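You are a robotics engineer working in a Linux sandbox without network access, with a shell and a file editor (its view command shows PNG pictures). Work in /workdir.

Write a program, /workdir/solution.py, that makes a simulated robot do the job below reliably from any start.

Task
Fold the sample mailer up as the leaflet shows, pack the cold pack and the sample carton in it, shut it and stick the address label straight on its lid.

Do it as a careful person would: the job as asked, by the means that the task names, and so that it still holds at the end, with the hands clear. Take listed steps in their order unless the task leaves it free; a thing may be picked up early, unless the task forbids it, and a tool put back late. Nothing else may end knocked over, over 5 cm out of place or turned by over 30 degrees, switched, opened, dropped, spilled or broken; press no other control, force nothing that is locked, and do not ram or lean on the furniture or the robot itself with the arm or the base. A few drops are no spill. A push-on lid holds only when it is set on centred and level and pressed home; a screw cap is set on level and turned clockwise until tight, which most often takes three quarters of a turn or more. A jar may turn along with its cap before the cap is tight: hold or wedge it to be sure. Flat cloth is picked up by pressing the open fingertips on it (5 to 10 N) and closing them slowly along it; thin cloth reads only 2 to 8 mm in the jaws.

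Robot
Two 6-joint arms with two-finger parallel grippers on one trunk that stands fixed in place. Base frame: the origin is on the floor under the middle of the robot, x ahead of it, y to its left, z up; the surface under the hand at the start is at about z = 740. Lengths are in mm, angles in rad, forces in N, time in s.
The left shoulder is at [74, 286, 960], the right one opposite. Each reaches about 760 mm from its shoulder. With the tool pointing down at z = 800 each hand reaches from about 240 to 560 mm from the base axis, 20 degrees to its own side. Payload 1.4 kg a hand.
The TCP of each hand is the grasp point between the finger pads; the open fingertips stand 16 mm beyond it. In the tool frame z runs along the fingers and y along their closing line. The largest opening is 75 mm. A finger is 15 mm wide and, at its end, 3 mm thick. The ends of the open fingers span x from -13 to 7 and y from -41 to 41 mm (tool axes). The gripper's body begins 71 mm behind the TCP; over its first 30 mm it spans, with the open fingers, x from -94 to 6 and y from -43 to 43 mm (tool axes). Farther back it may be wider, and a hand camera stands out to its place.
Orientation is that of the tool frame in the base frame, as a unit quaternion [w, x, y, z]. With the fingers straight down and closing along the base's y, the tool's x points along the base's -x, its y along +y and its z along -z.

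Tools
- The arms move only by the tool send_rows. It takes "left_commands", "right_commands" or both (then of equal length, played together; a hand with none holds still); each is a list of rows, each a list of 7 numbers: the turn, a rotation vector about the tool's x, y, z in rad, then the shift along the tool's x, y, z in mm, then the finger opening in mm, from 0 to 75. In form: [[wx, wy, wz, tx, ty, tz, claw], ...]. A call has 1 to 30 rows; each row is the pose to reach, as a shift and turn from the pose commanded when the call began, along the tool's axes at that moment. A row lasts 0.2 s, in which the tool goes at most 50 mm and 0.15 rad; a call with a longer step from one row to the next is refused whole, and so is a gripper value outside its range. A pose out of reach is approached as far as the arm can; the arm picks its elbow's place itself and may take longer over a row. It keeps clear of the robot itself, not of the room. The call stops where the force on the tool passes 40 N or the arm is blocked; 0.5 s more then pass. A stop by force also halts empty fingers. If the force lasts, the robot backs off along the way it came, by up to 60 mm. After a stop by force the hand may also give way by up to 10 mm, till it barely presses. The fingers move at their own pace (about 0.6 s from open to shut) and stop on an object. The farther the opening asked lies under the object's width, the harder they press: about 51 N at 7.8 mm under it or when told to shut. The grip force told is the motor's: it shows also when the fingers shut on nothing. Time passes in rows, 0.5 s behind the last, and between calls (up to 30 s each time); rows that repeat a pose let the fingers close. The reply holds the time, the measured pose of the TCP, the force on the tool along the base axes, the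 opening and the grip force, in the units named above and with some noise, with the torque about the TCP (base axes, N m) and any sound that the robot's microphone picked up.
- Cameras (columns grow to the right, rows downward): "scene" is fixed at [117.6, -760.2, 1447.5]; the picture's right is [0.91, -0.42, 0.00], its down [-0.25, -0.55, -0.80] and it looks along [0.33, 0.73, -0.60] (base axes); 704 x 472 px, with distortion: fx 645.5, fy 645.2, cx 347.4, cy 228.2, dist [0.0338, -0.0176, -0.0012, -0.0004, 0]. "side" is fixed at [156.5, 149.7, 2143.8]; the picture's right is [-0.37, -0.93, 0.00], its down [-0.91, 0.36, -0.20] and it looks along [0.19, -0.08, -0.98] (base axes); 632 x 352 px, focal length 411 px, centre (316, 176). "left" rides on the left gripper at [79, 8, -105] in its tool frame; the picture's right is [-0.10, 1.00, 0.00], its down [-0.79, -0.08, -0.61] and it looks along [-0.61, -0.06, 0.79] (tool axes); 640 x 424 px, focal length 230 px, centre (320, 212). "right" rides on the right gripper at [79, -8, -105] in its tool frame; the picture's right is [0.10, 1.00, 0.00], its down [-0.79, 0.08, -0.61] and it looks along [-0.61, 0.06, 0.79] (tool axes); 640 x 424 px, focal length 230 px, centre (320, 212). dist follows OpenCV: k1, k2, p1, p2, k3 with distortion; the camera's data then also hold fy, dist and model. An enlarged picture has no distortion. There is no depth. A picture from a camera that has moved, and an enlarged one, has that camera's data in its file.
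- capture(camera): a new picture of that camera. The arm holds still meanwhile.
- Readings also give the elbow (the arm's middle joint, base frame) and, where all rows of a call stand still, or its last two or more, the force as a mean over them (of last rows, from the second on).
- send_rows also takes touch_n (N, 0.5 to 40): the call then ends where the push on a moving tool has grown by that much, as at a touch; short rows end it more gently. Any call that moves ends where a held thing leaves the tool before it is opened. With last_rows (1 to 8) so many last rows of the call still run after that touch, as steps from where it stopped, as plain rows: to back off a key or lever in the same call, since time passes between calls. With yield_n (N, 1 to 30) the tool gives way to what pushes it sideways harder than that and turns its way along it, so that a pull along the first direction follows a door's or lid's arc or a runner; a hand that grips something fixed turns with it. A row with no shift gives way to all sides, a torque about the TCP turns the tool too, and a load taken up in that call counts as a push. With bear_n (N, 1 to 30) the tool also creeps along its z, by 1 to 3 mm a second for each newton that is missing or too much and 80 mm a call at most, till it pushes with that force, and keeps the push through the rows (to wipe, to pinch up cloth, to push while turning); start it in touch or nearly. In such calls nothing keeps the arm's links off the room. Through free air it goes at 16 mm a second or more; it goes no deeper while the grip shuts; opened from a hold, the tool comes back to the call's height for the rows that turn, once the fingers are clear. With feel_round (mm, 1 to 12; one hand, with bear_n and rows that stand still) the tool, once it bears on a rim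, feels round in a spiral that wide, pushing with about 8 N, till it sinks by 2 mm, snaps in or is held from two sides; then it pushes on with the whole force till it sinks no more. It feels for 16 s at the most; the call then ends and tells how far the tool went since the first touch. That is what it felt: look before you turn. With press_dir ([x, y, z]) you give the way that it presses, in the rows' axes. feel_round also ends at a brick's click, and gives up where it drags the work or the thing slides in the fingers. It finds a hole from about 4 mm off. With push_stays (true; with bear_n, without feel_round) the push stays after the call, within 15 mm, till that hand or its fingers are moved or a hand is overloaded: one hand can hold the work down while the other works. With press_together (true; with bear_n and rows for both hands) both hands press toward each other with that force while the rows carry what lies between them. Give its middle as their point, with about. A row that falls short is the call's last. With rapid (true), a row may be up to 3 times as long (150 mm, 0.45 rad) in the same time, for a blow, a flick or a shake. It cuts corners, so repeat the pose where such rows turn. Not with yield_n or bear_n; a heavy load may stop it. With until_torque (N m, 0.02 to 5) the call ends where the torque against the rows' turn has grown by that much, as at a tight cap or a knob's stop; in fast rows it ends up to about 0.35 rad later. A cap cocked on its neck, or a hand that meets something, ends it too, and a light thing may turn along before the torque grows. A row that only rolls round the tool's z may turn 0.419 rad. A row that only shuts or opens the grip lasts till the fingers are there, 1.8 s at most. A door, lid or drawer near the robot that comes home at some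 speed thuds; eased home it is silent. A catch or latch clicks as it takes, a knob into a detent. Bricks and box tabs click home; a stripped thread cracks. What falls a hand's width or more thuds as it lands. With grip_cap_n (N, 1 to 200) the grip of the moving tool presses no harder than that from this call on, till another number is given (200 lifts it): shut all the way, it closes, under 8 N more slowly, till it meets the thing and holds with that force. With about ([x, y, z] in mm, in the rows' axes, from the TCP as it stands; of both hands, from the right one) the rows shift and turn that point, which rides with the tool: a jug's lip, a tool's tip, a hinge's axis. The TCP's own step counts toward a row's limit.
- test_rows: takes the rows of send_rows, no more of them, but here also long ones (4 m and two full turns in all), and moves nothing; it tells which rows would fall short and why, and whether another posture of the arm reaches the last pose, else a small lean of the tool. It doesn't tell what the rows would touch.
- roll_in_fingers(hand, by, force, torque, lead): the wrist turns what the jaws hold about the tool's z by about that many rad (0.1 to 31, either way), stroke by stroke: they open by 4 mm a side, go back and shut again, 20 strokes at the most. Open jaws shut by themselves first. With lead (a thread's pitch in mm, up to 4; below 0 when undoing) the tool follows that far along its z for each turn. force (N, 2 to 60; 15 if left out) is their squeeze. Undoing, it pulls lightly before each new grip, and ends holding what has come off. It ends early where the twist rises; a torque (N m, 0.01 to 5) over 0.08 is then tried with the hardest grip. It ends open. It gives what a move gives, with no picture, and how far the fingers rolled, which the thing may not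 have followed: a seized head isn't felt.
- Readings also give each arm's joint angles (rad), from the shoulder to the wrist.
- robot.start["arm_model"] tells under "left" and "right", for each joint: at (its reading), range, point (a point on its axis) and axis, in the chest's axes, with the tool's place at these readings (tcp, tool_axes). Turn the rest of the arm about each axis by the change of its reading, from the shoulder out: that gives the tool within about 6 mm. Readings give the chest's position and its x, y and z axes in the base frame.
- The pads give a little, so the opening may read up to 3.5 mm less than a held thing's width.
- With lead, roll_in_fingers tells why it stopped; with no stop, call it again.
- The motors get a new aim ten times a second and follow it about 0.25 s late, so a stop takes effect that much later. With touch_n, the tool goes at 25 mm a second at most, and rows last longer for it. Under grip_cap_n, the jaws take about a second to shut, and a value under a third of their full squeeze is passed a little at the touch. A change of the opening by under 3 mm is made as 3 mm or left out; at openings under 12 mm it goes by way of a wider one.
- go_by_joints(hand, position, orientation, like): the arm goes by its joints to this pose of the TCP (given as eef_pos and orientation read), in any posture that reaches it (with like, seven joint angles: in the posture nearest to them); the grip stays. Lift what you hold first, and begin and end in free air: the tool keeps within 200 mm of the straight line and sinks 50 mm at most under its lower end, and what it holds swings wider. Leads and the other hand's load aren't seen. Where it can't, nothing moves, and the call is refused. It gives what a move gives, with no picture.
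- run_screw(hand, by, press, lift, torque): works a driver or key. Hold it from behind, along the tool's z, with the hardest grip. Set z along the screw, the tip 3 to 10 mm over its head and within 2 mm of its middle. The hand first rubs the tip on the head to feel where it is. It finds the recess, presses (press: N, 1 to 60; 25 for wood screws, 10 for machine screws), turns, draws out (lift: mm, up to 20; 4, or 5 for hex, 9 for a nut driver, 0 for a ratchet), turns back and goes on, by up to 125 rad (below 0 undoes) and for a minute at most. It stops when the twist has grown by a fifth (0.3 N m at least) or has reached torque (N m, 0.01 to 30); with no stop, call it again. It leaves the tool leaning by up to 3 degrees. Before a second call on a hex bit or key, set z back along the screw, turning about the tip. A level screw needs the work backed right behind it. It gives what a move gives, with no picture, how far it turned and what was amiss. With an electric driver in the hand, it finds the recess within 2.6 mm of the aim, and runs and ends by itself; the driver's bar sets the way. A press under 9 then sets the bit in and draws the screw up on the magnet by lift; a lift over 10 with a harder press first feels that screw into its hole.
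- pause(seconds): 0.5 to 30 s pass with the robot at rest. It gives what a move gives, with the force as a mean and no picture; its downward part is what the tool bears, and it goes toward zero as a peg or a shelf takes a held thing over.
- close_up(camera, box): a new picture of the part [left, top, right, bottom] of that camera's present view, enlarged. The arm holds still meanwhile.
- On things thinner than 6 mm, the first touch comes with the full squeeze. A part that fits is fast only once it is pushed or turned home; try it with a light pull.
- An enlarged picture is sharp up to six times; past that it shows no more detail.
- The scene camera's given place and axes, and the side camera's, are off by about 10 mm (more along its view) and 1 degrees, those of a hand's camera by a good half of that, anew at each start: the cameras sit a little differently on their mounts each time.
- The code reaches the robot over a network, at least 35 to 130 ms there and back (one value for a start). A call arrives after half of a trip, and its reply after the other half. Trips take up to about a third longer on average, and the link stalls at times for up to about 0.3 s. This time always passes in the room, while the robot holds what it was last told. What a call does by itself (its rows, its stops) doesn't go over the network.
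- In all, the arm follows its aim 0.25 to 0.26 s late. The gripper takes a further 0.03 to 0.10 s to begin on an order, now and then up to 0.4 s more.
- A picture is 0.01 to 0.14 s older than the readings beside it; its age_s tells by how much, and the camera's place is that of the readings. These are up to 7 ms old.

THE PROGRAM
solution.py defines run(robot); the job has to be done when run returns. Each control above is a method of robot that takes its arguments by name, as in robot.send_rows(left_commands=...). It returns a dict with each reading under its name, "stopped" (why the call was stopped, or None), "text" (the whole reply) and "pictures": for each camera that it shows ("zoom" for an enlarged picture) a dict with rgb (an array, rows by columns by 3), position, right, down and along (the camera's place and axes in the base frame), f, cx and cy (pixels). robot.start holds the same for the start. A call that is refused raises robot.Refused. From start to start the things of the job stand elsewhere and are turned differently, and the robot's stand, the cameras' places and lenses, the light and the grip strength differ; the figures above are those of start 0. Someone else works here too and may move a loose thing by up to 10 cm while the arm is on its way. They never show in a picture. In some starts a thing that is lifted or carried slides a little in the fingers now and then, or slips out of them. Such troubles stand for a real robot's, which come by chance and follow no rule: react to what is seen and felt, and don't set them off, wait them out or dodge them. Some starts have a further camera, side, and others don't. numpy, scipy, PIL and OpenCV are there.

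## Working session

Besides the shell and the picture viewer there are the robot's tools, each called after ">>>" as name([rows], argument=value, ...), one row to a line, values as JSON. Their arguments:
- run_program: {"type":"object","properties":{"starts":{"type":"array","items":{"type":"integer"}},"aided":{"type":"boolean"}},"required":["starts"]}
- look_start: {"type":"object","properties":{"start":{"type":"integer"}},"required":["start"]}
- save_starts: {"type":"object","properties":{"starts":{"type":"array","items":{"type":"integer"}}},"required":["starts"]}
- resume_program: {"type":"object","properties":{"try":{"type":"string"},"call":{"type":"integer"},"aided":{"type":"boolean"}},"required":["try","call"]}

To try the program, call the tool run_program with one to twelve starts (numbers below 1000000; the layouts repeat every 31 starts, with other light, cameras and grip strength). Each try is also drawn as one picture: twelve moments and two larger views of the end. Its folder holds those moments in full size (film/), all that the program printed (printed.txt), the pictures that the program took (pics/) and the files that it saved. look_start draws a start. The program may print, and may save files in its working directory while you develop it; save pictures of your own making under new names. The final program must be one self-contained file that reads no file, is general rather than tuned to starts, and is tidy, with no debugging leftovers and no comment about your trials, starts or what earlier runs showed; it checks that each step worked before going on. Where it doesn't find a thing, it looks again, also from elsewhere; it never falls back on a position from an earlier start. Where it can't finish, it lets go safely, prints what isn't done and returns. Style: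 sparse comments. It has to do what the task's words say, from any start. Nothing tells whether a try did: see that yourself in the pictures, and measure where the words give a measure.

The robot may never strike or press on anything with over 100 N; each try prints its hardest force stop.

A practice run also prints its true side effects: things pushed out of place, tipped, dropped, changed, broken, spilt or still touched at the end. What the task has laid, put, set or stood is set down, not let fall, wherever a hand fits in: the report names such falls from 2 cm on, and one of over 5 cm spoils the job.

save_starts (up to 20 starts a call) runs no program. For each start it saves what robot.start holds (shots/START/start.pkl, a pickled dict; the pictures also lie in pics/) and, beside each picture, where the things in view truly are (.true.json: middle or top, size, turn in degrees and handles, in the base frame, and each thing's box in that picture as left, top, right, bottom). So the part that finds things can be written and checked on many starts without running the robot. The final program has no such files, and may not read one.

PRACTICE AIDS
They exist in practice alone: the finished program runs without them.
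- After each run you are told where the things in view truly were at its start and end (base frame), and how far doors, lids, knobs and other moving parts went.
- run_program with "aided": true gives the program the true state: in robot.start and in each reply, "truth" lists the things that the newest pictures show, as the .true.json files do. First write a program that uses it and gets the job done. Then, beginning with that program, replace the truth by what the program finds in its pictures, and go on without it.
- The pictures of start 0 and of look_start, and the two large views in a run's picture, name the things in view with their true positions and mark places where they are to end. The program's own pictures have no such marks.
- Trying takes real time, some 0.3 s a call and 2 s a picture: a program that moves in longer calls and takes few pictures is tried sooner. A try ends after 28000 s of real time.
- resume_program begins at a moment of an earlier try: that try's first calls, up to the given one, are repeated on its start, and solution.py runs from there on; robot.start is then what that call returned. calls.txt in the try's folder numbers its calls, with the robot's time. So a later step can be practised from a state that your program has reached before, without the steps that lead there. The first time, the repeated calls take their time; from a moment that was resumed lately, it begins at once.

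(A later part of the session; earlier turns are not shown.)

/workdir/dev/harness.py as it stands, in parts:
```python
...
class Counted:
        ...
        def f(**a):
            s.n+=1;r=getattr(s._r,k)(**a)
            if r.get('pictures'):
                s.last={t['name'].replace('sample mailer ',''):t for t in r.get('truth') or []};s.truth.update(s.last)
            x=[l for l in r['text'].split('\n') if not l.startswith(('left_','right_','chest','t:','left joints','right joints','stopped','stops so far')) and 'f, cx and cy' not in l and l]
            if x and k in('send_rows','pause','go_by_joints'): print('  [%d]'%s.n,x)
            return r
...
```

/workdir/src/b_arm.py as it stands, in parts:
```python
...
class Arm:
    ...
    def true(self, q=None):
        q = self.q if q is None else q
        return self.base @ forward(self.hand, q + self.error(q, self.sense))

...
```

```bash
cd /workdir && cat src/c_vis.py src/d_cal.py src/f_room.py dev/e9.py
```

```text
# ---------------------------------------------------------------- pictures

class View:
    """A picture with its camera; a hand's camera stands where the arm's calibration puts it."""

    def __init__(self, picture, name, arm=None):
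        self.name, self.rgb = name, picture["rgb"]
        self.focal = vec(picture["f"], picture.get("fy", picture["f"]))
        self.centre = vec(picture["cx"], picture["cy"]) - 0.5
        self.dist = picture.get("dist")
        U, _, V = np.linalg.svd(np.stack([picture[k] for k in ("right", "down", "along")], 1))
        self.pose = pose(U @ V, picture["position"])
        if arm:
            self.q = inverse(name, self.pose @ inv(camera_mount(name)))
            self.sense, self.gap = arm.sense.copy(), arm.gap
            self.tip = arm.true(self.q)
            self.pose = self.tip @ arm.mount

    def pixels(self, X):
        """Pixels of points given in the camera's frame."""
        p = X[..., :2] / np.maximum(X[..., 2:], 1e-3)
        if self.dist is not None:
            k1, k2, p1, p2, k3 = self.dist
            x, y = p[..., 0], p[..., 1]
            r = np.minimum(x * x + y * y, 1.5)
            g = 1 + r * (k1 + r * (k2 + r * k3))
            p = np.stack([x * g + 2 * p1 * x * y + p2 * (r + 2 * x * x), y * g + p1 * (r + 2 * y * y) + 2 * p2 * x * y], -1)
        return p * self.focal + self.centre

    def project(self, X):
        return self.pixels(tf(inv(self.pose), X))

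    def inside(self, uv, border=0):
        h, w = self.rgb.shape[:2]
        return (uv[..., 0] > border) & (uv[..., 0] < w - 1 - border) & (uv[..., 1] > border) & (uv[..., 1] < h - 1 - border)

    def card(self):
        r, g, b = np.moveaxis(cv2.GaussianBlur(self.rgb.astype(np.float32), (0, 0), 0.8), -1, 0)
        return ((r - b > 0.3 * r) & (r > 30) & (g > b) & (r > g)).astype(np.float32)


def sample(image, uv):
    m = np.clip(uv, -1e4, 1e4).reshape(len(uv), -1, 2).astype(np.float32)
    return cv2.remap(image, m[..., 0], m[..., 1], cv2.INTER_LINEAR).reshape(uv.shape[:-1] + image.shape[2:])


def rectangle(x0, x1, y0, y1):
    return np.array([(x0, y0), (x0, y1), (x1, y1), (x1, y0)], float)


# The mailer's frame: origin under the middle of its floor, x to the right, y toward the lid.
HALF = [(0, -110.4), (4.2, -111.2), (7.8, -113.5), (10.2, -117.1), (11, -121.3), (86.3, -121.3), (86.3, -119.4),
        (115.1, -117.4), (140.4, -103.5), (140.4, -65.8), (138, -62), (141, -60.3), (152.8, -60.3), (152.8, -56),
        (220.1, -52.8), (220.1, -43), (222, -41), (222, -20), (220.1, -18.5), (220.1, 18.5), (222, 20), (222, 41),
        (220.1, 43), (220.1, 52.8), (152.8, 56), (152.8, 60.3), (141, 60.3), (138, 62), (140.4, 65.8),
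        (140.4, 103.5), (115.1, 117.4), (86.3, 119.4), (86.3, 121.8), (82, 123.5), (86, 125.3), (94, 128.7),
        (104, 135.7), (114.2, 146.2), (123.8, 159.3), (131.8, 172.4), (131.8, 210.2), (78.4, 229.6), (78.3, 235.6),
        (73, 236.3), (73.1, 269), (71.5, 278.3), (66.8, 285.5), (59.3, 290.8), (51, 292.6)]
OUTLINE = np.array(HALF + [(-x, y) for x, y in HALF[:0:-1]])
SLOTS = [rectangle(x, x + 4.8, y, y + 24.7) for x in (79.7, -84.5) for y in (18.5, -43.2)]


def edge_points(polygons, step=4.0, shortest=6.0):
    """Points along the polygons' sides, each with its side's direction."""
    points, directions = [], []
    for polygon in polygons:
        for a, b in zip(polygon, np.roll(polygon, -1, 0)):
            length = np.linalg.norm(b - a)
            if length >= shortest:
                n = max(1, int((length - 3) / step))
                for s in (np.arange(n) + 0.5) / n:
                    points.append(a + (b - a) * (1.5 + s * (length - 3)) / length)
                    directions.append((b - a) / length)
    return np.array(points), np.array(directions)


def table_grid(x0, x1, y0, y1, cell, z):
    x, y = np.meshgrid(np.arange(x0, x1, cell), np.arange(y0, y1, cell))
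    return np.stack([x, y, np.full(x.shape, z)], -1)


def search_blank(views, near=None):
    """The flat blank's rough pose from the card's colour, and the share of it that was seen."""
    cell, half = 5.0, 64
    grid = table_grid(-150, 1100, -650, 750, cell, TABLE + CARD)
    seen = np.max([sample(v.card(), v.project(grid)) for v in views], 0)
    best = (-1, None)
    for yaw in range(0, 360, 3) if near is None else yaw_of(near) + np.arange(-30, 31, 3):
        shape = np.zeros((2 * half + 1,) * 2, np.float32)
        cv2.fillPoly(shape, [np.round(OUTLINE @ rz(yaw)[:2, :2].T / cell + half).astype(np.int32)], 1)
        rim = cv2.dilate(shape, np.ones((9, 9), np.uint8)) - shape
        scores = cv2.matchTemplate(seen, (shape - rim) / shape.sum(), cv2.TM_CCORR)
        if near is not None:
            scores -= np.linalg.norm(grid[half:-half, half:-half, :2] - near[:2, 3], axis=-1) > 130
        _, score, _, (i, j) = cv2.minMaxLoc(scores)
        if score > best[0]:
            best = (score, flat(*grid[j + half, i + half, :2], yaw))
    return best[1], best[0]


def fit_blank(view, M, reaches=(30, 20, 12, 8, 5, 3, 3)):
    """Fits the flat blank's edges: its pose in the camera's frame, the fit's weight matrix, the edges matched."""
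    P, D = edge_points([OUTLINE] + SLOTS)
    P, N, D = np.c_[P, np.full(len(P), CARD)], np.c_[D[:, 1], -D[:, 0], 0 * D[:, 0]], np.c_[D, 0 * D[:, 0]]
    rgb = view.rgb.astype(np.float32)
    red, tint = cv2.GaussianBlur(rgb[..., 0], (0, 0), 0.7), cv2.GaussianBlur(rgb[..., 0] - rgb[..., 2], (0, 0), 1)
    CM, rows = inv(view.pose) @ M, np.arange(len(P))
    for reach in reaches:
        u = view.pixels(tf(CM, P))
        n = (view.pixels(tf(CM, P + D)) - u) @ [[0, -1], [1, 0]]
        n *= (np.sign(np.sum(n * (view.pixels(tf(CM, P + N)) - u), 1)) / (np.linalg.norm(n, axis=1) + 1e-9))[:, None]
        s = np.arange(-reach - 3, reach + 3.01, 0.5)
        a, c = (sample(image, u[:, None] + n[:, None] * s[:, None]) for image in (red, tint))
        drop = (a[:, 4:-8] - a[:, 8:-4]) * (c[:, :-12] > 0.22 * a[:, :-12])
        s = s[6:-6]
        k = np.argmax(drop * (1 - 0.3 * abs(s) / reach), 1)
        ok = view.inside(u, 4) & (drop[rows, k] > np.maximum(10, 0.2 * a[rows, k])) & (k > 0) & (k < len(s) - 1)
        if ok.sum() < 30:
            return CM, None, 0
        k = np.clip(k, 1, len(s) - 2)
        before, peak, after = drop[rows, k - 1], drop[rows, k], drop[rows, k + 1]
        found = u + n * (s[k] + 0.25 * np.clip((before - after) / np.minimum(before - 2 * peak + after, -1e-3), -2, 2))[:, None]
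        for _ in range(5):
            def misses(v):
                return np.sum((view.pixels(tf(CM @ twist(v), P[ok])) - found[ok]) * n[ok], 1)
            r = misses(np.zeros(6))
            J = np.stack([(misses(e * 1e-4) - r) / 1e-4 for e in np.eye(6)], 1)
            w = 1 / (1 + (6 * r / reach) ** 2) ** 2
            A = J.T @ (J * w[:, None])
            CM = CM @ twist(-np.linalg.solve(A + np.diag([100] * 3 + [1e-3] * 3) * reach, J.T @ (w * r)))
    return CM, A, int(np.sum(abs(r) < 0.8))


def find_blank(view, near):
    """The flat blank in a hand's picture: its pose in the camera's frame and that fit's weights, else None."""
    fits = [fit_blank(view, search_blank([view], near)[0]), fit_blank(view, near, (12, 8, 5, 3, 3))]
    CM, A, matched = max(fits, key=lambda fit: fit[2])
    return (CM, A) if matched >= 110 else None


def levelled(T):
    middle = tf(T, (0, 40, 0))
    return flat(*middle[:2], yaw_of(T)) @ shift(0, -40, 0)


def finger_ends(gap):
    return np.array([(5.5, s * (gap / 2 + 1.6), -0.8) for s in (-1, 1)])


def find_finger_ends(view, mount):
    """The pixels of the two open fingers' ends where they stand out against card, else None."""
    found, card = [], view.card()
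    for u, v in np.round(view.pixels(tf(inv(mount), finger_ends(view.gap)))).astype(int):
        window = np.s_[v - 24:v + 24, u - 22:u + 22]
        red = cv2.resize(view.rgb[window][..., 0], None, fx=6, fy=6, interpolation=cv2.INTER_CUBIC)
        bright = np.median(red[np.kron(card[window], np.ones((6, 6))) > 0]) if card[window].mean() > 0.55 else 0
        _, labels, stats, _ = cv2.connectedComponentsWithStats((red < (bright + np.percentile(red, 3)) / 2).astype(np.uint8))
        reaching = [k for k in range(1, len(stats)) if stats[k, 1] + stats[k, 3] == len(red) and stats[k, 3] > 40]
        if len(reaching) != 1 or stats[reaching[0], 1] < 18:
            return None
        top = stats[reaching[0], 1]
        if not 6 < np.sum(labels[top + 9] == reaching[0]) < 32:
            return None
        column = np.nonzero(labels[top + 6] == reaching[0])[0].mean()
        found.append(((column + 0.5) / 6 - 0.5 + u - 22, top / 6 - 0.5 + v - 24))
    return np.array(found)


# ---------------------------------------------------------------- calibration

def aimed(point, yaw=0.0, pitch=0.0, lean=0.0):
    """A tip pose: fingers down, leant outward by pitch and leftward by lean, then turned by yaw."""
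    return pose(rz(yaw) @ ry(-pitch) @ rx(lean) @ DOWN, point)


def park(hand):
    return aimed((230, 470 * SIDE[hand], 940), 35 * SIDE[hand])


class Survey:
    """Calibrates both arms and their cameras on the flat blank, wherever it has lain."""

    def __init__(self, rig):
        self.rig, self.places, self.sights = rig, [], []
        self.unknowns = {hand: np.zeros(18) for hand in HANDS}

    def moved(self, M):
        self.places.append(vec(M[0, 3], M[1, 3], yaw_of(M)))

    def blank(self):
        return flat(*self.places[-1])

    def add(self, view):
        found = find_blank(view, self.blank())
        if found is None:
            return False
        CM, A = found
        spread = 0.3 * np.linalg.inv(A) + np.diag([0.0012 ** 2] * 3 + [0.4 ** 2] * 3)
        ends = find_finger_ends(view, self.rig.arms[view.name].mount) if view.gap > 15 else None
        view.rgb = None
        self.sights.append((view, len(self.places) - 1, CM, np.linalg.cholesky(np.linalg.inv(spread)).T, ends))
        return True

    def apply(self, x):
        for k, hand in enumerate(HANDS):
            arm, u = self.rig.arms[hand], x[18 * k:18 * k + 18]
            self.unknowns[hand] = u
            arm.offsets, arm.mount = u[:6], camera_mount(hand) @ twist(u[6:12])
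            arm.base = shift(*shoulder(hand)) @ twist(u[12:]) @ shift(*-shoulder(hand))
        self.places = list(x[36:].reshape(-1, 3))

    def solve(self):
        scale = np.tile([0.012, 0.012, 0.012, 0.025, 0.025, 0.025] + [0.008] * 3 + [4] * 3 + [0.005] * 3 + [4] * 3, 2)
        bent = [FLEX * gravity(v.name, v.q) - LASH * v.sense for v, *_ in self.sights]

        def misses(x):
            self.apply(x)
            out = [x[:36] / scale]
            for (view, place, CM, weight, ends), give in zip(self.sights, bent):
                arm = self.rig.arms[view.name]
                camera = arm.base @ forward(view.name, view.q + arm.offsets + give) @ arm.mount
                E = inv(camera @ CM) @ flat(*self.places[place])
                out.append(weight @ np.r_[cv2.Rodrigues(E[:3, :3])[0].ravel(), E[:3, 3]])
                if ends is not None:
                    out.append((view.pixels(tf(inv(arm.mount), finger_ends(view.gap))) - ends).ravel() / 0.6)
            return np.concatenate(out)

        x = np.concatenate([self.unknowns[hand] for hand in HANDS] + self.places)
        fit = least_squares(misses, x, loss="soft_l1", f_scale=2, x_scale=np.r_[scale, np.ones(len(x) - 36)], max_nfev=15)
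        self.apply(fit.x)
        for arm in self.rig.arms.values():
            arm.goal = arm.true(arm.aim)
        return np.sqrt(np.mean(fit.fun[36:] ** 2))

    def tour(self, hand, count):
        """Takes pictures of the blank from postures that differ as much as they can."""
        rig, rng = self.rig, np.random.default_rng(len(self.sights))
        centre = tf(self.blank(), (0, 50, 0))
        poses = []
        for _ in range(1500):
            point = centre + vec(rng.uniform(-170, 70), rng.uniform(-150, 150), rng.uniform(70, 130))
            T = aimed(point, rng.uniform(-90, 90) - 35 * SIDE[hand], rng.uniform(-15, 50), rng.uniform(-35, 35))
            C = T @ camera_mount(hand)
            gaze = unit(C[:3, 2] - 0.25 * C[:3, 1])
            hit = C[:3, 3] + gaze * (TABLE - C[2, 3]) / gaze[2]
            corners = tf(T, [(-94, -60, -87), (-94, 60, -87), (95, 0, -125), (0, 0, 0)])
            if (gaze[2] < -0.65 and np.linalg.norm(hit - centre) < 90 and corners[:3, 2].min() > 850
                    and 190 < corners[:, 0].min() and corners[:, 0].max() < 580 and margin(hand, T) > 0.2
                    and corners[:, 1].min() > -170):
                poses.append(T)
        seen = [view.q for view, *_ in self.sights if view.name == hand] or [rig.arms[hand].q]
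        for _ in range(count):
            poses.sort(key=lambda T: -min(np.linalg.norm(inverse(hand, T) - q) for q in seen))
            T = next((T for T in poses if min(margin(hand, P) for P in line(rig.arms[hand].goal, T, 40)) > 0.05), None)
            if T is None:
                break
            rig.follow(free=True, **{hand: [to(T, 40, claw=60, hold=2)]})
            seen.append(rig.arms[hand].q)
            self.add(rig.look(hand))



# ---------------------------------------------------------------- the room

class Block:
    """An upright box on the table: its pose, its half sizes, its height."""

    def __init__(self, place, half, height):
        self.place, self.half, self.height = place, vec(*half), height

    def beside(self, P):
        """Level distances of points from it, negative inside."""
        d = abs((P[..., :2] - self.place[:2, 3]) @ self.place[:2, :2]) - self.half
        return np.linalg.norm(np.maximum(d, 0), axis=-1) + np.minimum(d.max(-1), 0)

    def distance(self, P):
        level, above = self.beside(P), P[..., 2] - TABLE - self.height
        return np.where(above > 0, np.hypot(np.maximum(level, 0), above), np.maximum(level, above))


class Room:
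    """What the hands and the blank have to keep clear of."""

    def __init__(self):
        self.blocks = {}
        self.edge = vec(0, 0)

    def inland(self, P):
        return P[..., 0] - np.polyval(self.edge, P[..., 1])

    def clearance(self, T, gap=0, but=()):
        P = tf(T, hull(gap))
        beam = np.hypot(np.maximum(P[:, 0] - 165, 0), np.maximum(abs(P[:, 2] - 835) - 25, 0)).min() - 8
        return min([beam] + [block.distance(P).min() for name, block in self.blocks.items() if name not in but])

    def ease(self, hand, poses, gap=0, but=()):
        """At least 1 where the joints and the hand have ample room in all these poses, under 0 where they have none."""
        joints = min(margin(hand, T) for T in poses)
        return (joints - 0.05) / 0.3 if joints < 0.05 else min((joints - 0.05) / 0.3, min(self.clearance(T, gap, but) for T in poses) / 25)


# ---------------------------------------------------------------- pushing the flat blank

CENTRE, SPREAD = vec(0, 58), 150.0
# Seats for a fingertip in the outline: the place, the open side, how far off it a push may point.
SEATS = [((0, -117), -90, 55), ((0, 298), 90, 10)] + [
    ((s * x, y), 90 + s * (side - 90), cone) for s in (-1, 1) for (x, y), side, cone in (
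        ((147, -66), -45, 55), ((147, 66), 45, 55), ((103, 126), 20, 80), ((80, 238), 35, 45), ((200, -60), -90, 10),
        ((200, 60), 90, 10), ((226, 0), 0, 10), ((79, 262), 0, 10), ((138, 192), 0, 10), ((70, -127), -90, 10))]
RIM = edge_points([OUTLINE], 22, 4)[0]


def carried(states, points):
    """Points of the blank for states (x, y, yaw in rad)."""
    c, s = np.cos(states[..., 2:]), np.sin(states[..., 2:])
    return np.stack([states[..., :1] + c * points[..., 0] - s * points[..., 1],
                     states[..., 1:2] + s * points[..., 0] + c * points[..., 1]], -1)


def strokes():
    """Every push: its seat, the seat's open side, and the blank's path in its own frame."""
    seats, sides, paths = [], [], []
    for point, side, cone in SEATS:
        for off in np.linspace(-cone, cone, 3 + 2 * int(cone / 20)):
            f, r = rz(side + 180 + off)[:2, 0], np.subtract(point, CENTRE)
            w = (r[0] * f[1] - r[1] * f[0]) / SPREAD ** 2 + 1e-7
            pole = CENTRE + vec(-f[1], f[0]) / w
            speed = abs(w) * np.linalg.norm(point - pole)
            for length in (10, 20, 35, 60, 100, 160, 240)[:7 if cone > 10 else 5]:
                a = np.linspace(0, 1, 7) * length * w / speed
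                turned = carried(np.c_[0 * a, 0 * a, a], pole[None])[:, 0]
                seats.append(point), sides.append(rz(side)[:2, 0]), paths.append(np.c_[pole - turned, a])
    return np.array(seats, float), np.array(sides), np.array(paths)


def plan_strokes(room, M, goal, depth=5, width=30):
    """First strokes of the best ways found to push the blank from M to goal, the best one first."""
    seats, sides, paths = strokes()
    target = vec(*tf(goal, (*CENTRE, 0))[:2], np.radians(yaw_of(goal)))

    def crowding(states):
        rim = carried(states, RIM)
        total = np.maximum(0, 55 - room.inland(carried(states, CENTRE[None])[..., 0, :])) / 10
        for block in room.blocks.values():
            total = total + np.maximum(0, 14 - block.beside(rim).min(-1)) / (10 if block.height > 40 else 25)
        return total

    def remainder(states):
        away = np.linalg.norm(carried(states, CENTRE[None])[..., 0, :] - target[:2], axis=-1)
        off = np.hypot(away, 150 * wrap(states[..., 2] - target[2], 2 * np.pi))
        return off / 60 + 1.5 * np.clip((off - 6) / 10, 0, 1)

    states, spent, first = vec(*M[:2, 3], np.radians(yaw_of(M)))[None], np.zeros(1), None
    best = np.full(len(paths), np.inf)
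    for _ in range(depth):
        ways = np.concatenate([carried(states[:, None], paths[None, ..., :2]), (states[:, None, None, 2] + paths[..., 2])[..., None]], -1)
        tips = np.concatenate([carried(ways[:, :, 0], (seats + 24 * sides)[None, :, None]),
                               carried(ways[:, :, ::2], seats[None, :, None, None])[..., 0, :]], 2)
        reach = np.min([np.maximum(abs(np.linalg.norm(tips - shoulder(h)[:2], axis=-1) - 380).max(-1), 110) for h in HANDS], 0)
        fit = (reach < 190) & (room.inland(tips).min(-1) > 14) & (tips[..., 0].min(-1) > 228)
        for block in room.blocks.values():
            fit &= block.beside(tips).min(-1) > (50 if block.height > 40 else 24)
        node, stroke = np.nonzero(fit)
        ends = ways[node, stroke, -1]
        cost = spent[node] + 0.6 + (reach[node, stroke] - 110) / 200
        kept = np.argsort(cost + remainder(ends))[:25 * width]
        node, stroke, ends, cost = node[kept], stroke[kept], ends[kept], cost[kept]
        cost += np.maximum(0, crowding(ways[node, stroke, 2::2]).max(-1) - 0.9 * crowding(states)[node])
        origin = stroke if first is None else first[node]
        np.minimum.at(best, origin, cost + remainder(ends))
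        order = np.argsort(cost + remainder(ends))
        cells = np.round(ends[order] / (25, 25, 0.15))
        kept = order[np.sort(np.unique(cells, axis=0, return_index=True)[1])[:width]]
        states, spent, first = ends[kept], cost[kept], origin[kept]
    return [(seats[k], sides[k], paths[k]) for k in np.argsort(best)[:12] if np.isfinite(best[k])]


def reaching(hand, point, roll):
    """A tip pose at a point near the table, leaning outward as far as its distance asks."""
    d = point[:2] - shoulder(hand)[:2]
    return tool(point, np.degrees(np.arctan2(d[1], d[0])), np.clip((np.linalg.norm(d) - 370) / 5, 0, 42), roll)


def stroke_poses(room, M, seat, side, path):
    """The hand that suits a stroke best and its poses: above, down, seated, along. None if neither can."""
    points = [(*(seat + 24 * side), 70), (*(seat + 24 * side), -1)] + [(*p, -1) for p in carried(path, seat[None])[:, 0]]
    options = []
    for hand in HANDS:
        for roll in range(-90, 91, 30):
            poses = [reaching(hand, p, roll) @ shift(3 * abs(roll) / 90, 0, 0) for p in tf(M, points)]
            if inverse(hand, poses[1]) is not None:
                options.append((min(room.ease(hand, poses), 1) - abs(roll) / 900 - np.linalg.norm(poses[4][:3, 3] - shoulder(hand)) / 2000, hand, poses))
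    return max((o for o in options if o[0] > -0.15), key=lambda o: o[0], default=(0, None, None))[1:]


def overlook(room, hand, point, height=130):
    """A pose from which the hand's camera sees the point well."""
    d = point[:2] - shoulder(hand)[:2]
    options = []
    for pitch in range(0, 46, 9):
        for turn in (0, -25, 25, -50, 50):
            T = tool((0, 0, 0), np.degrees(np.arctan2(d[1], d[0])) + turn, pitch)
            C = T @ camera_mount(hand)
            gaze = C[:3, 2] - 0.25 * C[:3, 1]
            T[:3, 3] = point + vec(0, 0, height) - (C[:3, 3] - gaze * (height + C[2, 3]) / gaze[2]) * (1, 1, 0)
            options.append((min(room.ease(hand, [T], 60), 1) - pitch / 150 - abs(turn) / 200, T))
    return max(options, key=lambda o: o[0])[1]
def run(robot):
    robot,(rig,sv)=restore(robot);M=sv.blank()
    room=Room();room.edge=vec(0,228);room.blocks['feeder']=Block(flat(534,-265,-54),(58,70),78);goal=flat(385,20,-90)
    last=None
    for k in range(6):
        if np.linalg.norm((M-goal)[:2,3])<10 and abs(wrap(yaw_of(M)+90))<3.5: break
        for st in plan_strokes(room,M,goal):
            h,P=stroke_poses(room,M,*st)
            if h: break
        if last and last!=h: rig.follow(free=True,**{last:[to(park(last),0)]})
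        last=h;rig.follow(free=True,**{h:[to(P[0],0,claw=0),to(raised(P[1],14),20),to(P[1],5)]})
        legs=[to(force=(0,0,-3.5))]+[to(B,9,1.6*unit((B-A)[:3,3])-(0,0,3.5)) for A,B in zip(P[1:],P[2:])]
        E=M@flat(*st[2][-1,:2],np.degrees(st[2][-1,2]),0);back=shift(*(8*E[:3,:2]@st[1]))@P[-1]
        rig.follow(**{h:legs+[to(hold=0,force=legs[-1][2]),to(back,8),to(raised(back,60),20),to(overlook(room,h,tf(E,(0,30,0))),0,claw=60,hold=2)]})
        v=rig.look(h);M=levelled(v.pose@find_blank(v,E)[0]) if not globals().get('DRY') else E
        print(h,st[0],'want',E[:2,3],yaw_of(E),'got',M[:2,3],yaw_of(M));tell(robot)
    sv.moved(M)
    for h in(last,'right' if last=='left' else 'left'):
        sv.tour(h,2);rig.follow(free=True,**{h:[to(park(h),0,claw=0)]})
    print(sv.solve(),sv.places);N=sv.blank()
    rig.follow(free=True,left=[to(N@tool((-200,60,130),30,10,60),0)],right=[to(N@for_hand('right',tool((-60,-35,110),25,45,-90)),0)])
    checkpoint('placed',robot,(rig,sv))
    x=X(rig,sv.blank());H=tool((-45,-35,CARD),25,45,-90)
    x.do(right=[to(raised(H,15),20),to(H,4),to(H,force=(0,0,-14),hold=1)]);x.w('right','hold')
    def walk(panel,px,py,heading,roll,end,push=7,h='left'):
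        a=lambda k:{panel:k};d=rz(heading)[:,0]
        P=lambda k,out=0,up=0:tool(spot(panel,a(k),px-out*d[0],py-out*d[1],0)+vec(0,0,up),heading,5,roll)
        F=lambda k:push*frame(panel,a(k))[:3,:3]@d
        x.do(free=True,**{h:[to(P(0,14,90),0,claw=0),to(P(0,14,15),20),to(P(0,14,-1.5),5)]})
        x.do(**{h:[to(P(0,2,-1.5),4),to(P(0,2,-1.5),force=F(0)+vec(0,0,-1),hold=1)]+[to(P(k,2),3,F(k)) for k in range(10,end+1,10)]});x.w(h,'walk')
        x.do(**{h:[to(),to(P(end,20),10),to(P(end/2,25),20)]})
    walk('left back ear',-140.4,88,0,90,50);x.peek('ear')
    checkpoint('ear',robot,(rig,sv))
    S=lambda th,px,z,e:tool(spot('back',{'back':th},px,98,z),0,90-e,90)
    x.do(free=True,left=[to(S(0,-170,40,34),0),to(S(0,-160,0,34),8)])
    x.do(left=[to(S(0,-92,0,34),8),to(S(10,-90,0,33),3),to(S(20,-86,-2,30),3)]);x.w('left');x.peek('shovel',(-80,80,20),100)
    x.do(left=[to(S(25,-68,-4,28),5)]+[to(S(k,-68,-3,25),6) for k in range(35,121,10)]);x.w('left');x.w('right');x.peek('bw115')
    x.do(right=[to(),to(raised(backed(H,20),10),10),to(tool((-170,-30,50),50,35,-70),25),to(tool((-220,-20,120),70,20,-40),30)])
    x.do(left=[to(S(k,-68,-3,e),6) for k,e in((125,26),(135,28),(145,30),(155,33),(165,36),(175,38))]+[to(force=(0,0,-3),hold=2)]);x.w('left');x.peek('bw175')
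    x.do(left=[to(S(k,-68,-3,e),10) for k,e in((160,35),(140,30),(120,26),(100,25),(80,25),(60,25))]+[to(S(60,-170,-3,25),20),to(raised(S(60,-200,-3,25),80),30,hold=3)]);x.peek('free')
    checkpoint('bw',robot,(rig,sv))
```

```bash
cd /workdir && cat dev/e21.py dev/e30.py dev/e34.py dev/dry.py dev/opt.py dev/mont.py; ls runs/055_start16; ls runs | tail -5
```

```text
def hinged(y,k): return shift(0,y,0)@pose(rx(k))@shift(0,-y,0)
def hold(b,hand,H,force):
    g=b.goal(hand)
    if g[2,3]<30: b.do(**{hand:b.ease(hand)+[to(raised(g,25),12)]})
    b.do(free=True,**{hand:[to(raised(H,45),0,claw=0)]});b.do(**{hand:b.press(H,force)})
def lift_ear(b,hand,wall,end=36):
    ear='left %s ear'%wall;y=84*(1 if wall=='back' else -1)
    P=lambda k,out=0,up=0:raised(tool(spot(ear,{ear:k},-140.4-out,y,0),0,8,90),up)
    F=lambda k:6*frame(ear,{ear:k})[:3,0];D=-2.5*UP
    b.do(free=True,**{hand:[to(P(0,16,90),0,claw=0),to(P(0,16,15),20),to(P(0,16,-1),5),to(force=D)]})
    b.do(brace=other(hand),**{hand:[to(P(0,2,-1),4,D+(2.5,0,0)),to(force=D+(4.5,0,0)),to(force=F(0)+D/2,hold=1),to(force=F(0))]+[to(P(k,2),3,F(k)) for k in np.linspace(9,end,4)]})
    wh(b,hand,'walk '+ang(b.rig,*NAMES))
    b.do(brace=other(hand),**{hand:[to(P(end,8),8),to(P(end,22),10),to(P(end/2,28),20)]});print('  rest',ang(b.rig,*NAMES))
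def run(robot):
    robot,(rig,sv)=restore(robot)
    b=Bench(rig,sv.blank());anchor(b);NAMES[:]=['FW','BW','LBE']
    hold(b,'right',tool((-40,80,CARD),15,38,0),18)
    lift_ear(b,'left','back');relocate(b)
    ear='left back ear';G=frame(ear,{ear:32})@tool((-99,92,CARD/2),-5,90,90)
    n=G[:3,1]*np.sign(G[2,1]);wide=shift(*(12*n))@G
    b.do(free=True,left=[to(shift(-62,0,25)@wide,0,claw=34),to(shift(-58,0,0)@wide,10),to(wide,8)])
    b.do(left=[to(G,4,claw=0,hold=3)]);wh(b,'left','shut '+ang(rig,*NAMES))
    hold(b,'right',tool((-20,-88,CARD),30,32,-30),12);wh(b,'right')
    checkpoint('pinch',robot,(rig,b))
    W=lambda k:(hinged(-59,k)@G,rx(k),(0,0,(b.moment('front',k)+40*np.cos(np.radians(k)))/151))
    b.sweep('left',[[W(10),W(20),W(30)],[W(40),W(50),W(60)],[W(70),W(78)]],step=12);pk(b,'lift',(0,0,80),220);wh(b,'right')
    b.bent('front',78)
    b.do(left=[to(hinged(-59,k)@G,15) for k in(68,58,48,38)])
    b.do(right=b.ease('right')+[to(hinged(-59,-15)@backed(b.goal('right'),20),8),to(raised(backed(b.goal('right'),60),30),20)]);pk(b,'off',(0,0,80),220)
    b.do(left=[to(hinged(-59,k)@G,12) for k in(28,18,8,0)]);wh(b,'left');relocate(b,'down')
    checkpoint('fw',robot,(rig,b))
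def run(robot):
    robot,(rig,b)=restore(robot);b.angles['back']=83
    take_front(b,'left');centre(b,'left',flat(385,90,-90));b.angles['front']=90
    NAMES[:]=['BW','RBE']
    fold_ear(b,'right','back',160);relocate(b,'be');NAMES[:]=['BW','RFE']
    fold_ear(b,'right','front',160);relocate(b,'fe')
    b.angles['back']=min(b.angles['back'],74);right_back(b,'right');relocate(b,'righted');print(ang(rig,'BW'))
    checkpoint('ears',robot,(rig,b));NAMES[:]=['FW','BW','RFE','RBE']
    P=lambda z,y=8:tool((-85,y,z),0,0,90,26)
    b.do(free=True,right=[to(backed(P(20),110),0,claw=44),to(backed(P(20),50),15),to(P(20),6,hold=1)]);wh(b,'right',ang(rig,*NAMES));pk(b,'over',(60,0,50),110)
    b.do(options={'grip_cap_n':12},right=[to(claw=0,hold=8)]);wh(b,'right',ang(rig,*NAMES))
    for z,f in((15,6),(10,12),(7,16)):
        b.do(right=[to(P(z),3,(0,0,-f),hold=2)]);wh(b,'right',ang(rig,*NAMES))
    b.do(options={'grip_cap_n':200},right=[to(force=(0,0,-10),hold=5)]);wh(b,'right',ang(rig,*NAMES))
    b.do(left=[to(),to(claw=30,hold=3),to(backed(b.goal('left'),70),12)]);wh(b,'right',ang(rig,*NAMES));pk(b,'held',(60,0,50),110);relocate(b,'held')
    checkpoint('both',robot,(rig,b))
def run(robot):
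    robot,(rig,b)=restore(robot);hand='left';side(b,hand,'start')
    P=lambda gap,z,tilt=0:tool((-89.8+gap/2,-12,z),0,tilt,90,19)
    b.do(free=True,**{hand:[to(backed(P(9.4,22),70),15,claw=30),to(P(9.4,22),8,hold=1)]})
    b.do(**{hand:[to(claw=0,hold=5)]});side(b,hand,'shut')
    b.do(options={'grip_cap_n':5},**{hand:[to(claw=0,hold=8)]});side(b,hand,'eased')
    for z,f in ((18,8),(14,14),(10,18)):
        b.do(**{hand:[to(P(9.4,z),2,(0,0,-f),hold=2)]});side(b,hand,'down%d'%f)
    b.do(options={'grip_cap_n':200},**{hand:[to(force=(0,0,-4)),to(claw=26,hold=2),to(backed(P(9.4,15),80),15)]});side(b,hand,'off')
    checkpoint('left',robot,(rig,b))
"""Plays solution.py against a kinematic stand-in: reach, joint ends, table, beam, other hand (true and commanded poses)."""
import sys,os,pickle,numpy as np
os.makedirs('/workdir/tmp/dry',exist_ok=True);os.chdir('/workdir/tmp/dry')
G={'__name__':'sol'};exec(compile(open('/workdir/solution.py').read(),'solution.py','exec'),G);globals().update({k:v for k,v in G.items() if not k.startswith('__')})
st=pickle.load(open(f'/workdir/shots/{sys.argv[1] if len(sys.argv)>1 else 16}/start.pkl','rb'))
say=print
class Fake:
    Refused=RuntimeError;start=st;n=0
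    def __getattr__(s,k):
        def f(**a):
            r=dict(st);r['pictures']={k:st['pictures']['scene'] for k in('scene','side','zoom')}|{h:st['pictures'][h] for h in HANDS} if k in('capture','close_up') else {}
            r['text']='';return r
        return f
rows=[0];AIM={}
lead0=Arm.lead
def lead(s,T,f):
    c=lead0(s,T,f);AIM[c.tobytes()]=s.aim.copy();return c
BALL=np.array([v for v in np.vstack([np.eye(3),-np.eye(3),[(a,b,c) for a in(-1,1) for b in(-1,1) for c in(-1,1)]])]);BALL=BALL/np.linalg.norm(BALL,axis=1)[:,None]
def cloud(h,q,claw):
    H=hull(claw);pts=links(h,q)[1]
    return np.vstack([tf(forward(h,q),H[H[:,2]<-45])]+[p+38*BALL for p in(pts[3],pts[4],.7*pts[3]+.3*pts[2])])
def send(s,commands,**o):
    n=max(len(c) for c in commands.values());rows[0]+=n;worst={}
    for i in range(n):
        P={};C={}
        for h,arm in s.arms.items():
            if h in commands: arm.command,arm.claw=commands[h][min(i,len(commands[h])-1)];arm.gap=arm.claw;arm.q=AIM.get(arm.command.tobytes(),arm.command)
            P[h]=cloud(h,arm.q,arm.claw);C[h]=cloud(h,arm.command,arm.claw)
            if h in commands:
                beam=lambda P:np.hypot(np.maximum(P[:,0]-165,0),np.maximum(abs(P[:,2]-835)-25,0)).min()
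                for k,v,lim in(('margin',min(margin(h,forward(h,arm.q)),margin(h,forward(h,arm.command))+.05),.1),('table',P[h][:,2].min()-TABLE,-8),('beam',min(beam(P[h]),beam(C[h])),BEAM)):
                    if v<min(lim,worst.get(h[0]+k,(99,))[0]): worst[h[0]+k]=(round(v,2),i)
        for k,Q in(('hands',P),('cmdhands',C)):
            v=np.linalg.norm(Q['left'][::2,None]-Q['right'][None,::2],axis=2).min()
            if v<min(35,worst.get(k,(99,))[0]): worst[k]=(round(v),i)
    if worst:
        f=sys._getframe();L=[]
        while f: L+=[f'{f.f_code.co_name}:{f.f_lineno}'] if f.f_code.co_filename=='solution.py' and f.f_code.co_name not in('follow','do','sweep') else [];f=f.f_back
        say('WARN',L[:2],n,{k:(float(a),b) for k,(a,b) in worst.items()})
    return True
BEAM=float(os.environ.get('BEAM',15))
Arm.lead=lead;Arm.band=lambda s,q:np.zeros(6);Rig.send=send;Rig.settle=lambda *a,**k:None;Arm.learn=lambda *a:None
Survey.add=lambda *a:True;Survey.solve=lambda *a:0
for k in('peek','tell','st','tipcam','where','keep','checkpoint','print','trace','wh','pk'): G[k]=lambda *a,**k:None
G['ang']=lambda *a:'XX=80';G['DRY']=True
G['run'](Fake());say('dry run done; rows',rows[0])
import glob,itertools,numpy as np
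exec(''.join(open(f).read() for f in sorted(glob.glob('/workdir/src/?_*.py'))))
np.set_printoptions(precision=1,suppress=True,linewidth=200)
BALL=np.vstack([np.eye(3),-np.eye(3),[(a,b,c) for a in(-1,1) for b in(-1,1) for c in(-1,1)]]);BALL=BALL/np.linalg.norm(BALL,axis=1)[:,None]
PLACES=((380,0),(405,0),(380,80),(405,80))
def cloud(h,q,claw,depth=45):
    H=hull(claw);pts=links(h,q)[1]
    return np.vstack([tf(forward(h,q),H[H[:,2]<-depth])]+[p+38*BALL for p in(pts[3],pts[4],.7*pts[3]+.3*pts[2])])
def poly_dist(Q,poly):
    A=poly;B=np.roll(poly,-1,0);d=B-A;t=np.clip(((Q[:,None]-A)*d).sum(-1)/(d*d).sum(-1),0,1)
    dist=np.linalg.norm(Q[:,None]-A-t[...,None]*d,axis=-1).min(1)
    cr=((A[:,1]>Q[:,None,1])!=(B[:,1]>Q[:,None,1]))&(Q[:,None,0]<d[:,0]*(Q[:,None,1]-A[:,1])/(d[:,1]+1e-12)+A[:,0])
    return np.where(cr.sum(1)%2,0,dist)
def dense(gap):
    P=[(x,s*(gap/2+t),-d) for d in range(0,88,6) for s in(-1,1) for t in(0,3+.2*d) for x in np.linspace(7,-13-.75*max(0,d-25),2+d//12)]
    P+=[(x,y,z) for x in np.linspace(-94,6,11) for y in np.linspace(-48,48,9) for z in(-87,-102,-117) if z==-87 or abs(y)==48 or x in(-94,6)]
    H=hull(gap);return np.vstack([P,H[H[:,2]<-118],H[-8:]])
def panels(T,angles,gap=0,skip=(),depth=25):
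    H=dense(gap);P=tf(T,H[H[:,2]<-depth]);out={}
    for p in PANELS:
        F=frame(p,angles)
        if p in skip or abs(F[2,2]-1)<1e-6: continue
        Q=tf(inv(F),P);out[p]=np.hypot(poly_dist(Q[:,:2],PANELS[p][3]),Q[:,2]-CARD/2).min()
    return out
def rate(hand,T,force=(0,0,0),states=(),gap=0,others=(),skip=(),places=PLACES,depth=25):
    """T, force in left-hand coordinates; others: poses of the other hand in its left-hand coordinates"""
    W=for_hand(hand,T);F=np.array(force)*(SIDE[hand],1,1);r=dict(joint=9,beam=999,hands=999)
    for x,y in places:
        M=flat(x,y,-90);q=inverse(hand,M@W)
        if q is None: return -9,{}
        c=q+jacobian(hand,q)@(M[:3,:3]@F)/STIFFNESS
        r['joint']=min(r['joint'],margin(hand,M@W),margin(hand,forward(hand,c))+.05)
        if r['joint']<0: return -9,{}
        P=np.vstack([cloud(hand,q,gap),cloud(hand,c,gap)])
        r['beam']=min(r['beam'],np.hypot(np.maximum(P[:,0]-165,0),np.maximum(abs(P[:,2]-835)-25,0)).min())
    for O in others:
        o=other(hand);qo=inverse(o,M@for_hand(o,O))
        if qo is not None: r['hands']=min(r['hands'],np.linalg.norm(cloud(hand,q,gap,20)[::2,None]-cloud(o,qo,0,20)[None,::2],axis=2).min())
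    H=dense(gap);r['table']=tf(W,H[H[:,2]<-60])[:,2].min();r['panel']=999
    for a in states:
        d=panels(W,a,gap,skip,depth)
        if d and min(d.values())<r['panel']: r['panel']=min(d.values());r['which']=min(d,key=d.get)
    return min(r['joint']/.25,r['beam']/25,r['hands']/60,(r['table']+2)/14,r['panel']/18),{k:(v if isinstance(v,str) else round(float(v),2 if k=='joint' else 0)) for k,v in r.items()}
def scan(hand,make,grid,n=5,**k):
    res=[(*rate(hand,make(*g),**k),g) for g in itertools.product(*grid)]
    for s,r,g in sorted(res,key=lambda t:-t[0])[:n]: print('%.2f'%s,g,r)
import sys,cv2,numpy as np
# mont.py out cols scale gamma files...
out,cols,sc,g=sys.argv[1],int(sys.argv[2]),float(sys.argv[3]),float(sys.argv[4])
ims=[]
for f in sys.argv[5:]:
    im=cv2.imread(f); im=(255*(im/255.)**g).astype(np.uint8)
    im=cv2.resize(im,None,fx=sc,fy=sc,interpolation=cv2.INTER_AREA if sc<1 else cv2.INTER_CUBIC)
    cv2.putText(im,f.split('/')[-1][:-4],(4,14),0,0.5,(0,255,255),1);ims.append(im)
H=max(i.shape[0] for i in ims);W=max(i.shape[1] for i in ims)
rows=(len(ims)+cols-1)//cols
M=np.zeros((H*rows,W*cols,3),np.uint8)
for k,i in enumerate(ims): M[k//cols*H:k//cols*H+i.shape[0],k%cols*W:k%cols*W+i.shape[1]]=i
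cv2.imwrite(out,M)
calls.txt
ck_box.pkl
ck_left.pkl
ck_swap.pkl
film
film.png
pics
printed.txt
solution.py
v00_lifted.jpg
v01_lifted.jpg
v02_box.jpg
051_start16
052_start16
053_start16
054_start16
055_start16
```

View /workdir/runs/055_start16/v02_box.jpg

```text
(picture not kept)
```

```bash
cd /workdir && tail -30 runs/055_start16/printed.txt | cut -c1-220; python3 -c "
import json
t=json.load(open('shots/16/pics/'+[f for f in __import__('os').listdir('shots/16/pics') if f.endswith('scene.true.json')][0]))
for x in (t if isinstance(t,list) else t['things']): print(x)
" | cut -c1-420
```

```text
reloc set [-3.7  5.6] -1.2 FW=87 BW=90 LFE=91 LO=13 LT=7 LI=6 RFE=88 RBE=88
  at [-150.  -12.   80.] lag [ 1. -1.  1.] F [0. 0. 1.] LO=50 LT=8 LI=6
  at [-89. -12.  94.] lag [-1.  2. -2.] F [ 0.3 -0.   1.8] LO=90 LT=5 LI=4
  at [-78. -12.  64.] lag [-5.  2. -2.] F [-0.9  0.   3.1] LO=90 LT=68 LI=11
  at [-77. -12.  44.] lag [0. 1. 2.] F [-0.7  0.2  3.4] LO=90 LT=100 LI=18
  deep O 90.4 T 99.4 I 43.7 tab x -43.1 z 12.0 FW 86.6 BW None tip [-66.8 -14.5  18.3] Fz 4 grip 1 gap 44.1
  shut O 90.0 T 68.8 I 111.2 tab x -82.0 z 3.1 FW 86.6 BW None tip [-84.3 -14.8  18.5] Fz 0 grip 55 gap 8.6
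  [233] ['heard: click, click']
  dragged O 89.7 T 81.8 I 98.5 tab x -81.9 z 1.6 FW 86.6 BW None tip [-84.5 -16.5   2.1] Fz 16 grip 5 gap 9.4
CK left 235 127s
reloc swapped [0.6 0.1] -0.1 FW=87 BW=90 LFE=90 LBE=90 LO=90 LT=82 LI=99 RFE=88 RBE=86
CK swap 237 136s
lifted ([396.0, 100.0, 753.0], -90.0, 7) FW=87 BW=90 LFE=90 RFE=88 LBE=90 RBE=85 LO=90 LT=82 LI=99 RO=-0 RT=1
reloc set [-3.6  1.2] 1.0 FW=87 BW=90 LFE=90 LBE=90 LO=90 LT=82 LI=99 RFE=88 RO=10 RT=6 RI=5
  at [-150.  -12.   80.] lag [ 1. -0. -1.] F [0. 0. 1.] RO=50 RT=7 RI=6
  at [-89. -12.  94.] lag [-2.  2. -1.] F [0.2 0.  1.7] RO=90 RT=4 RI=4
  at [-78. -12.  64.] lag [-7.  2. -4.] F [-0.9  0.   3.1] RO=90 RT=78 RI=10
  at [-77. -12.  44.] lag [0. 0. 1.] F [-0.7  0.   3.2] RO=90 RT=100 RI=20
  deep O 90.4 T 99.4 I 44.0 tab x -43.4 z 11.8 FW 86.6 BW None tip [-67.5 -11.7  18.4] Fz 3 grip 0 gap 44.5
  shut O 90.0 T 69.8 I 110.3 tab x -82.0 z 3.0 FW 86.6 BW None tip [-85.  -10.9  19.4] Fz -1 grip 46 gap 8.6
  [257] ['heard: click, click']
  dragged O 89.7 T 81.6 I 98.7 tab x -81.9 z 1.7 FW 87.5 BW None tip [-85.6 -14.    0.9] Fz 17 grip 5 gap 9.4
reloc free [1.  1.1] 0.1 FW=89 BW=90 LFE=90 LBE=90 LO=90 LT=82 LI=97 RT=81
  press O 89.7 T 90.8 I 89.6 tab x -81.9 z 0.6 FW 89.3 BW 89.6 tip [-81.8  -6.2  59.7] Fz 25 grip 37 gap 0.0
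  off O 89.6 T 89.7 I 89.7 tab x -80.8 z 0.7 FW None BW None tip [-200.7  -31.1  148.7] Fz -2 grip 37 gap 0.0
  press O 89.6 T 94.9 I 85.5 tab x -82.0 z 0.1 FW 89.3 BW 89.6 tip [-79.1  -4.   58. ] Fz 25 grip 37 gap 0.0
  off O 89.6 T 94.9 I 85.5 tab x -82.0 z 0.1 FW None BW None tip [-199.1  -26.6  153.9] Fz 0 grip 37 gap 0.0
reloc pressed [0.8 0.3] 0.2 LFE=90 LO=90 LT=90 LI=90 RFE=90 RBE=90 RO=90 RT=95 RI=86
box ([396.0, 99.0, 742.0], -89.0, 0) LFE=90 RFE=90 RBE=90 LO=90 LT=90 LI=90 RO=90 RT=95 RI=86 LW=-1 RW=-1
CK box 277 244s
{'name': 'sample mailer', 'centre': [441.0, 112.0, 741.0], 'size': [176.0, 118.0, 3.0], 'yaw': -89.0, 'tilt': 0, 'foot_top_z': [740.0, 743.0], 'box': [266, 227, 368, 298]}
{'name': 'cold pack', 'centre': [543.0, 429.0, 749.0], 'size': [100.0, 54.0, 18.0], 'yaw': 109.0, 'tilt': 0, 'foot_top_z': [740.0, 758.0], 'box': [395, 353, 459, 400]}
{'name': 'sample mailer inside', 'top': [445.0, 112.0, 743.0], 'size': [132.0, 91.0], 'yaw': -89.0}
{'name': 'sample carton', 'centre': [361.0, 412.0, 749.0], 'size': [96.0, 52.0, 19.0], 'yaw': 177.0, 'tilt': 0, 'foot_top_z': [740.0, 759.0], 'box': [442, 277, 492, 327]}
{'name': 'address label', 'centre': [485.0, -301.0, 816.0], 'size': [90.0, 44.0, 0.0], 'yaw': -54.0, 'tilt': 0, 'foot_top_z': [815.0, 816.0], 'box': [138, 163, 184, 175]}
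{'name': 'sample mailer right front ear', 'centre': [355.0, -1.0, 741.0], 'handles': [[359.0, -22.0, 741.0]], 'moves': 'turns', 'axis': [-1.0, -0.02, 0.0], 'pivot': [352.0, 25.0, 741.0], 'now': -0.0, 'shut_open': [90.0, 0.0], 'box': [285, 207, 319, 227]}
{'name': 'sample mailer left front ear', 'centre': [349.0, 221.0, 741.0], 'handles': [[353.0, 242.0, 741.0]], 'moves': 'turns', 'axis': [1.0, 0.02, 0.0], 'pivot': [348.0, 195.0, 741.0], 'now': -0.0, 'shut_open': [90.0, 0.0], 'box': [368, 243, 401, 269]}
{'name': 'sample mailer left inner wall', 'centre': [437.0, 301.0, 741.0], 'handles': [[436.0, 324.0, 741.0]], 'moves': 'turns', 'axis': [1.0, 0.02, 0.0], 'pivot': [437.0, 270.0, 741.0], 'now': 0.0, 'shut_open': [90.0, 0.0], 'box': [366, 276, 423, 328]}
{'name': 'sample mailer left wall top', 'centre': [437.0, 267.0, 741.0], 'moves': 'turns', 'axis': [1.0, 0.02, 0.0], 'pivot': [437.0, 263.0, 741.0], 'now': 0.0, 'shut_open': [90.0, 0.0], 'box': [363, 274, 397, 313]}
{'name': 'sample mailer left outer wall', 'centre': [438.0, 232.0, 741.0], 'moves': 'turns', 'axis': [1.0, 0.02, 0.0], 'pivot': [439.0, 200.0, 741.0], 'now': -0.0, 'shut_open': [90.0, 0.0], 'box': [335, 260, 395, 313]}
{'name': 'sample mailer front wall', 'centre': [351.0, 110.0, 741.0], 'moves': 'turns', 'axis': [-0.02, 1.0, 0.0], 'pivot': [382.0, 110.0, 741.0], 'now': 0.0, 'shut_open': [90.0, 0.0], 'box': [303, 212, 384, 260]}
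{'name': 'sample mailer right wall top', 'centre': [445.0, -43.0, 741.0], 'moves': 'turns', 'axis': [-1.0, -0.02, 0.0], 'pivot': [445.0, -39.0, 741.0], 'now': 0.0, 'shut_open': [90.0, 0.0], 'box': [242, 215, 279, 246]}
{'name': 'sample mailer right outer wall', 'centre': [444.0, -8.0, 741.0], 'moves': 'turns', 'axis': [-1.0, -0.02, 0.0], 'pivot': [443.0, 24.0, 741.0], 'now': -0.0, 'shut_open': [90.0, 0.0], 'box': [242, 215, 301, 259]}
{'name': 'sample mailer right inner wall', 'centre': [446.0, -77.0, 741.0], 'handles': [[446.0, -100.0, 741.0]], 'moves': 'turns', 'axis': [-1.0, -0.02, 0.0], 'pivot': [445.0, -46.0, 741.0], 'now': 0.0, 'shut_open': [90.0, 0.0], 'box': [222, 206, 276, 245]}
{'name': 'sample mailer left back ear', 'centre': [528.0, 225.0, 741.0], 'handles': [[523.0, 246.0, 741.0]], 'moves': 'turns', 'axis': [1.0, 0.02, 0.0], 'pivot': [530.0, 199.0, 741.0], 'now': 0.0, 'shut_open': [90.0, 0.0], 'box': [314, 298, 355, 326]}
{'name': 'sample mailer right back ear', 'centre': [533.0, 3.0, 741.0], 'handles': [[530.0, -18.0, 741.0]], 'moves': 'turns', 'axis': [-1.0, -0.02, 0.0], 'pivot': [534.0, 29.0, 741.0], 'now': 0.0, 'shut_open': [90.0, 0.0], 'box': [232, 250, 266, 278]}
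```

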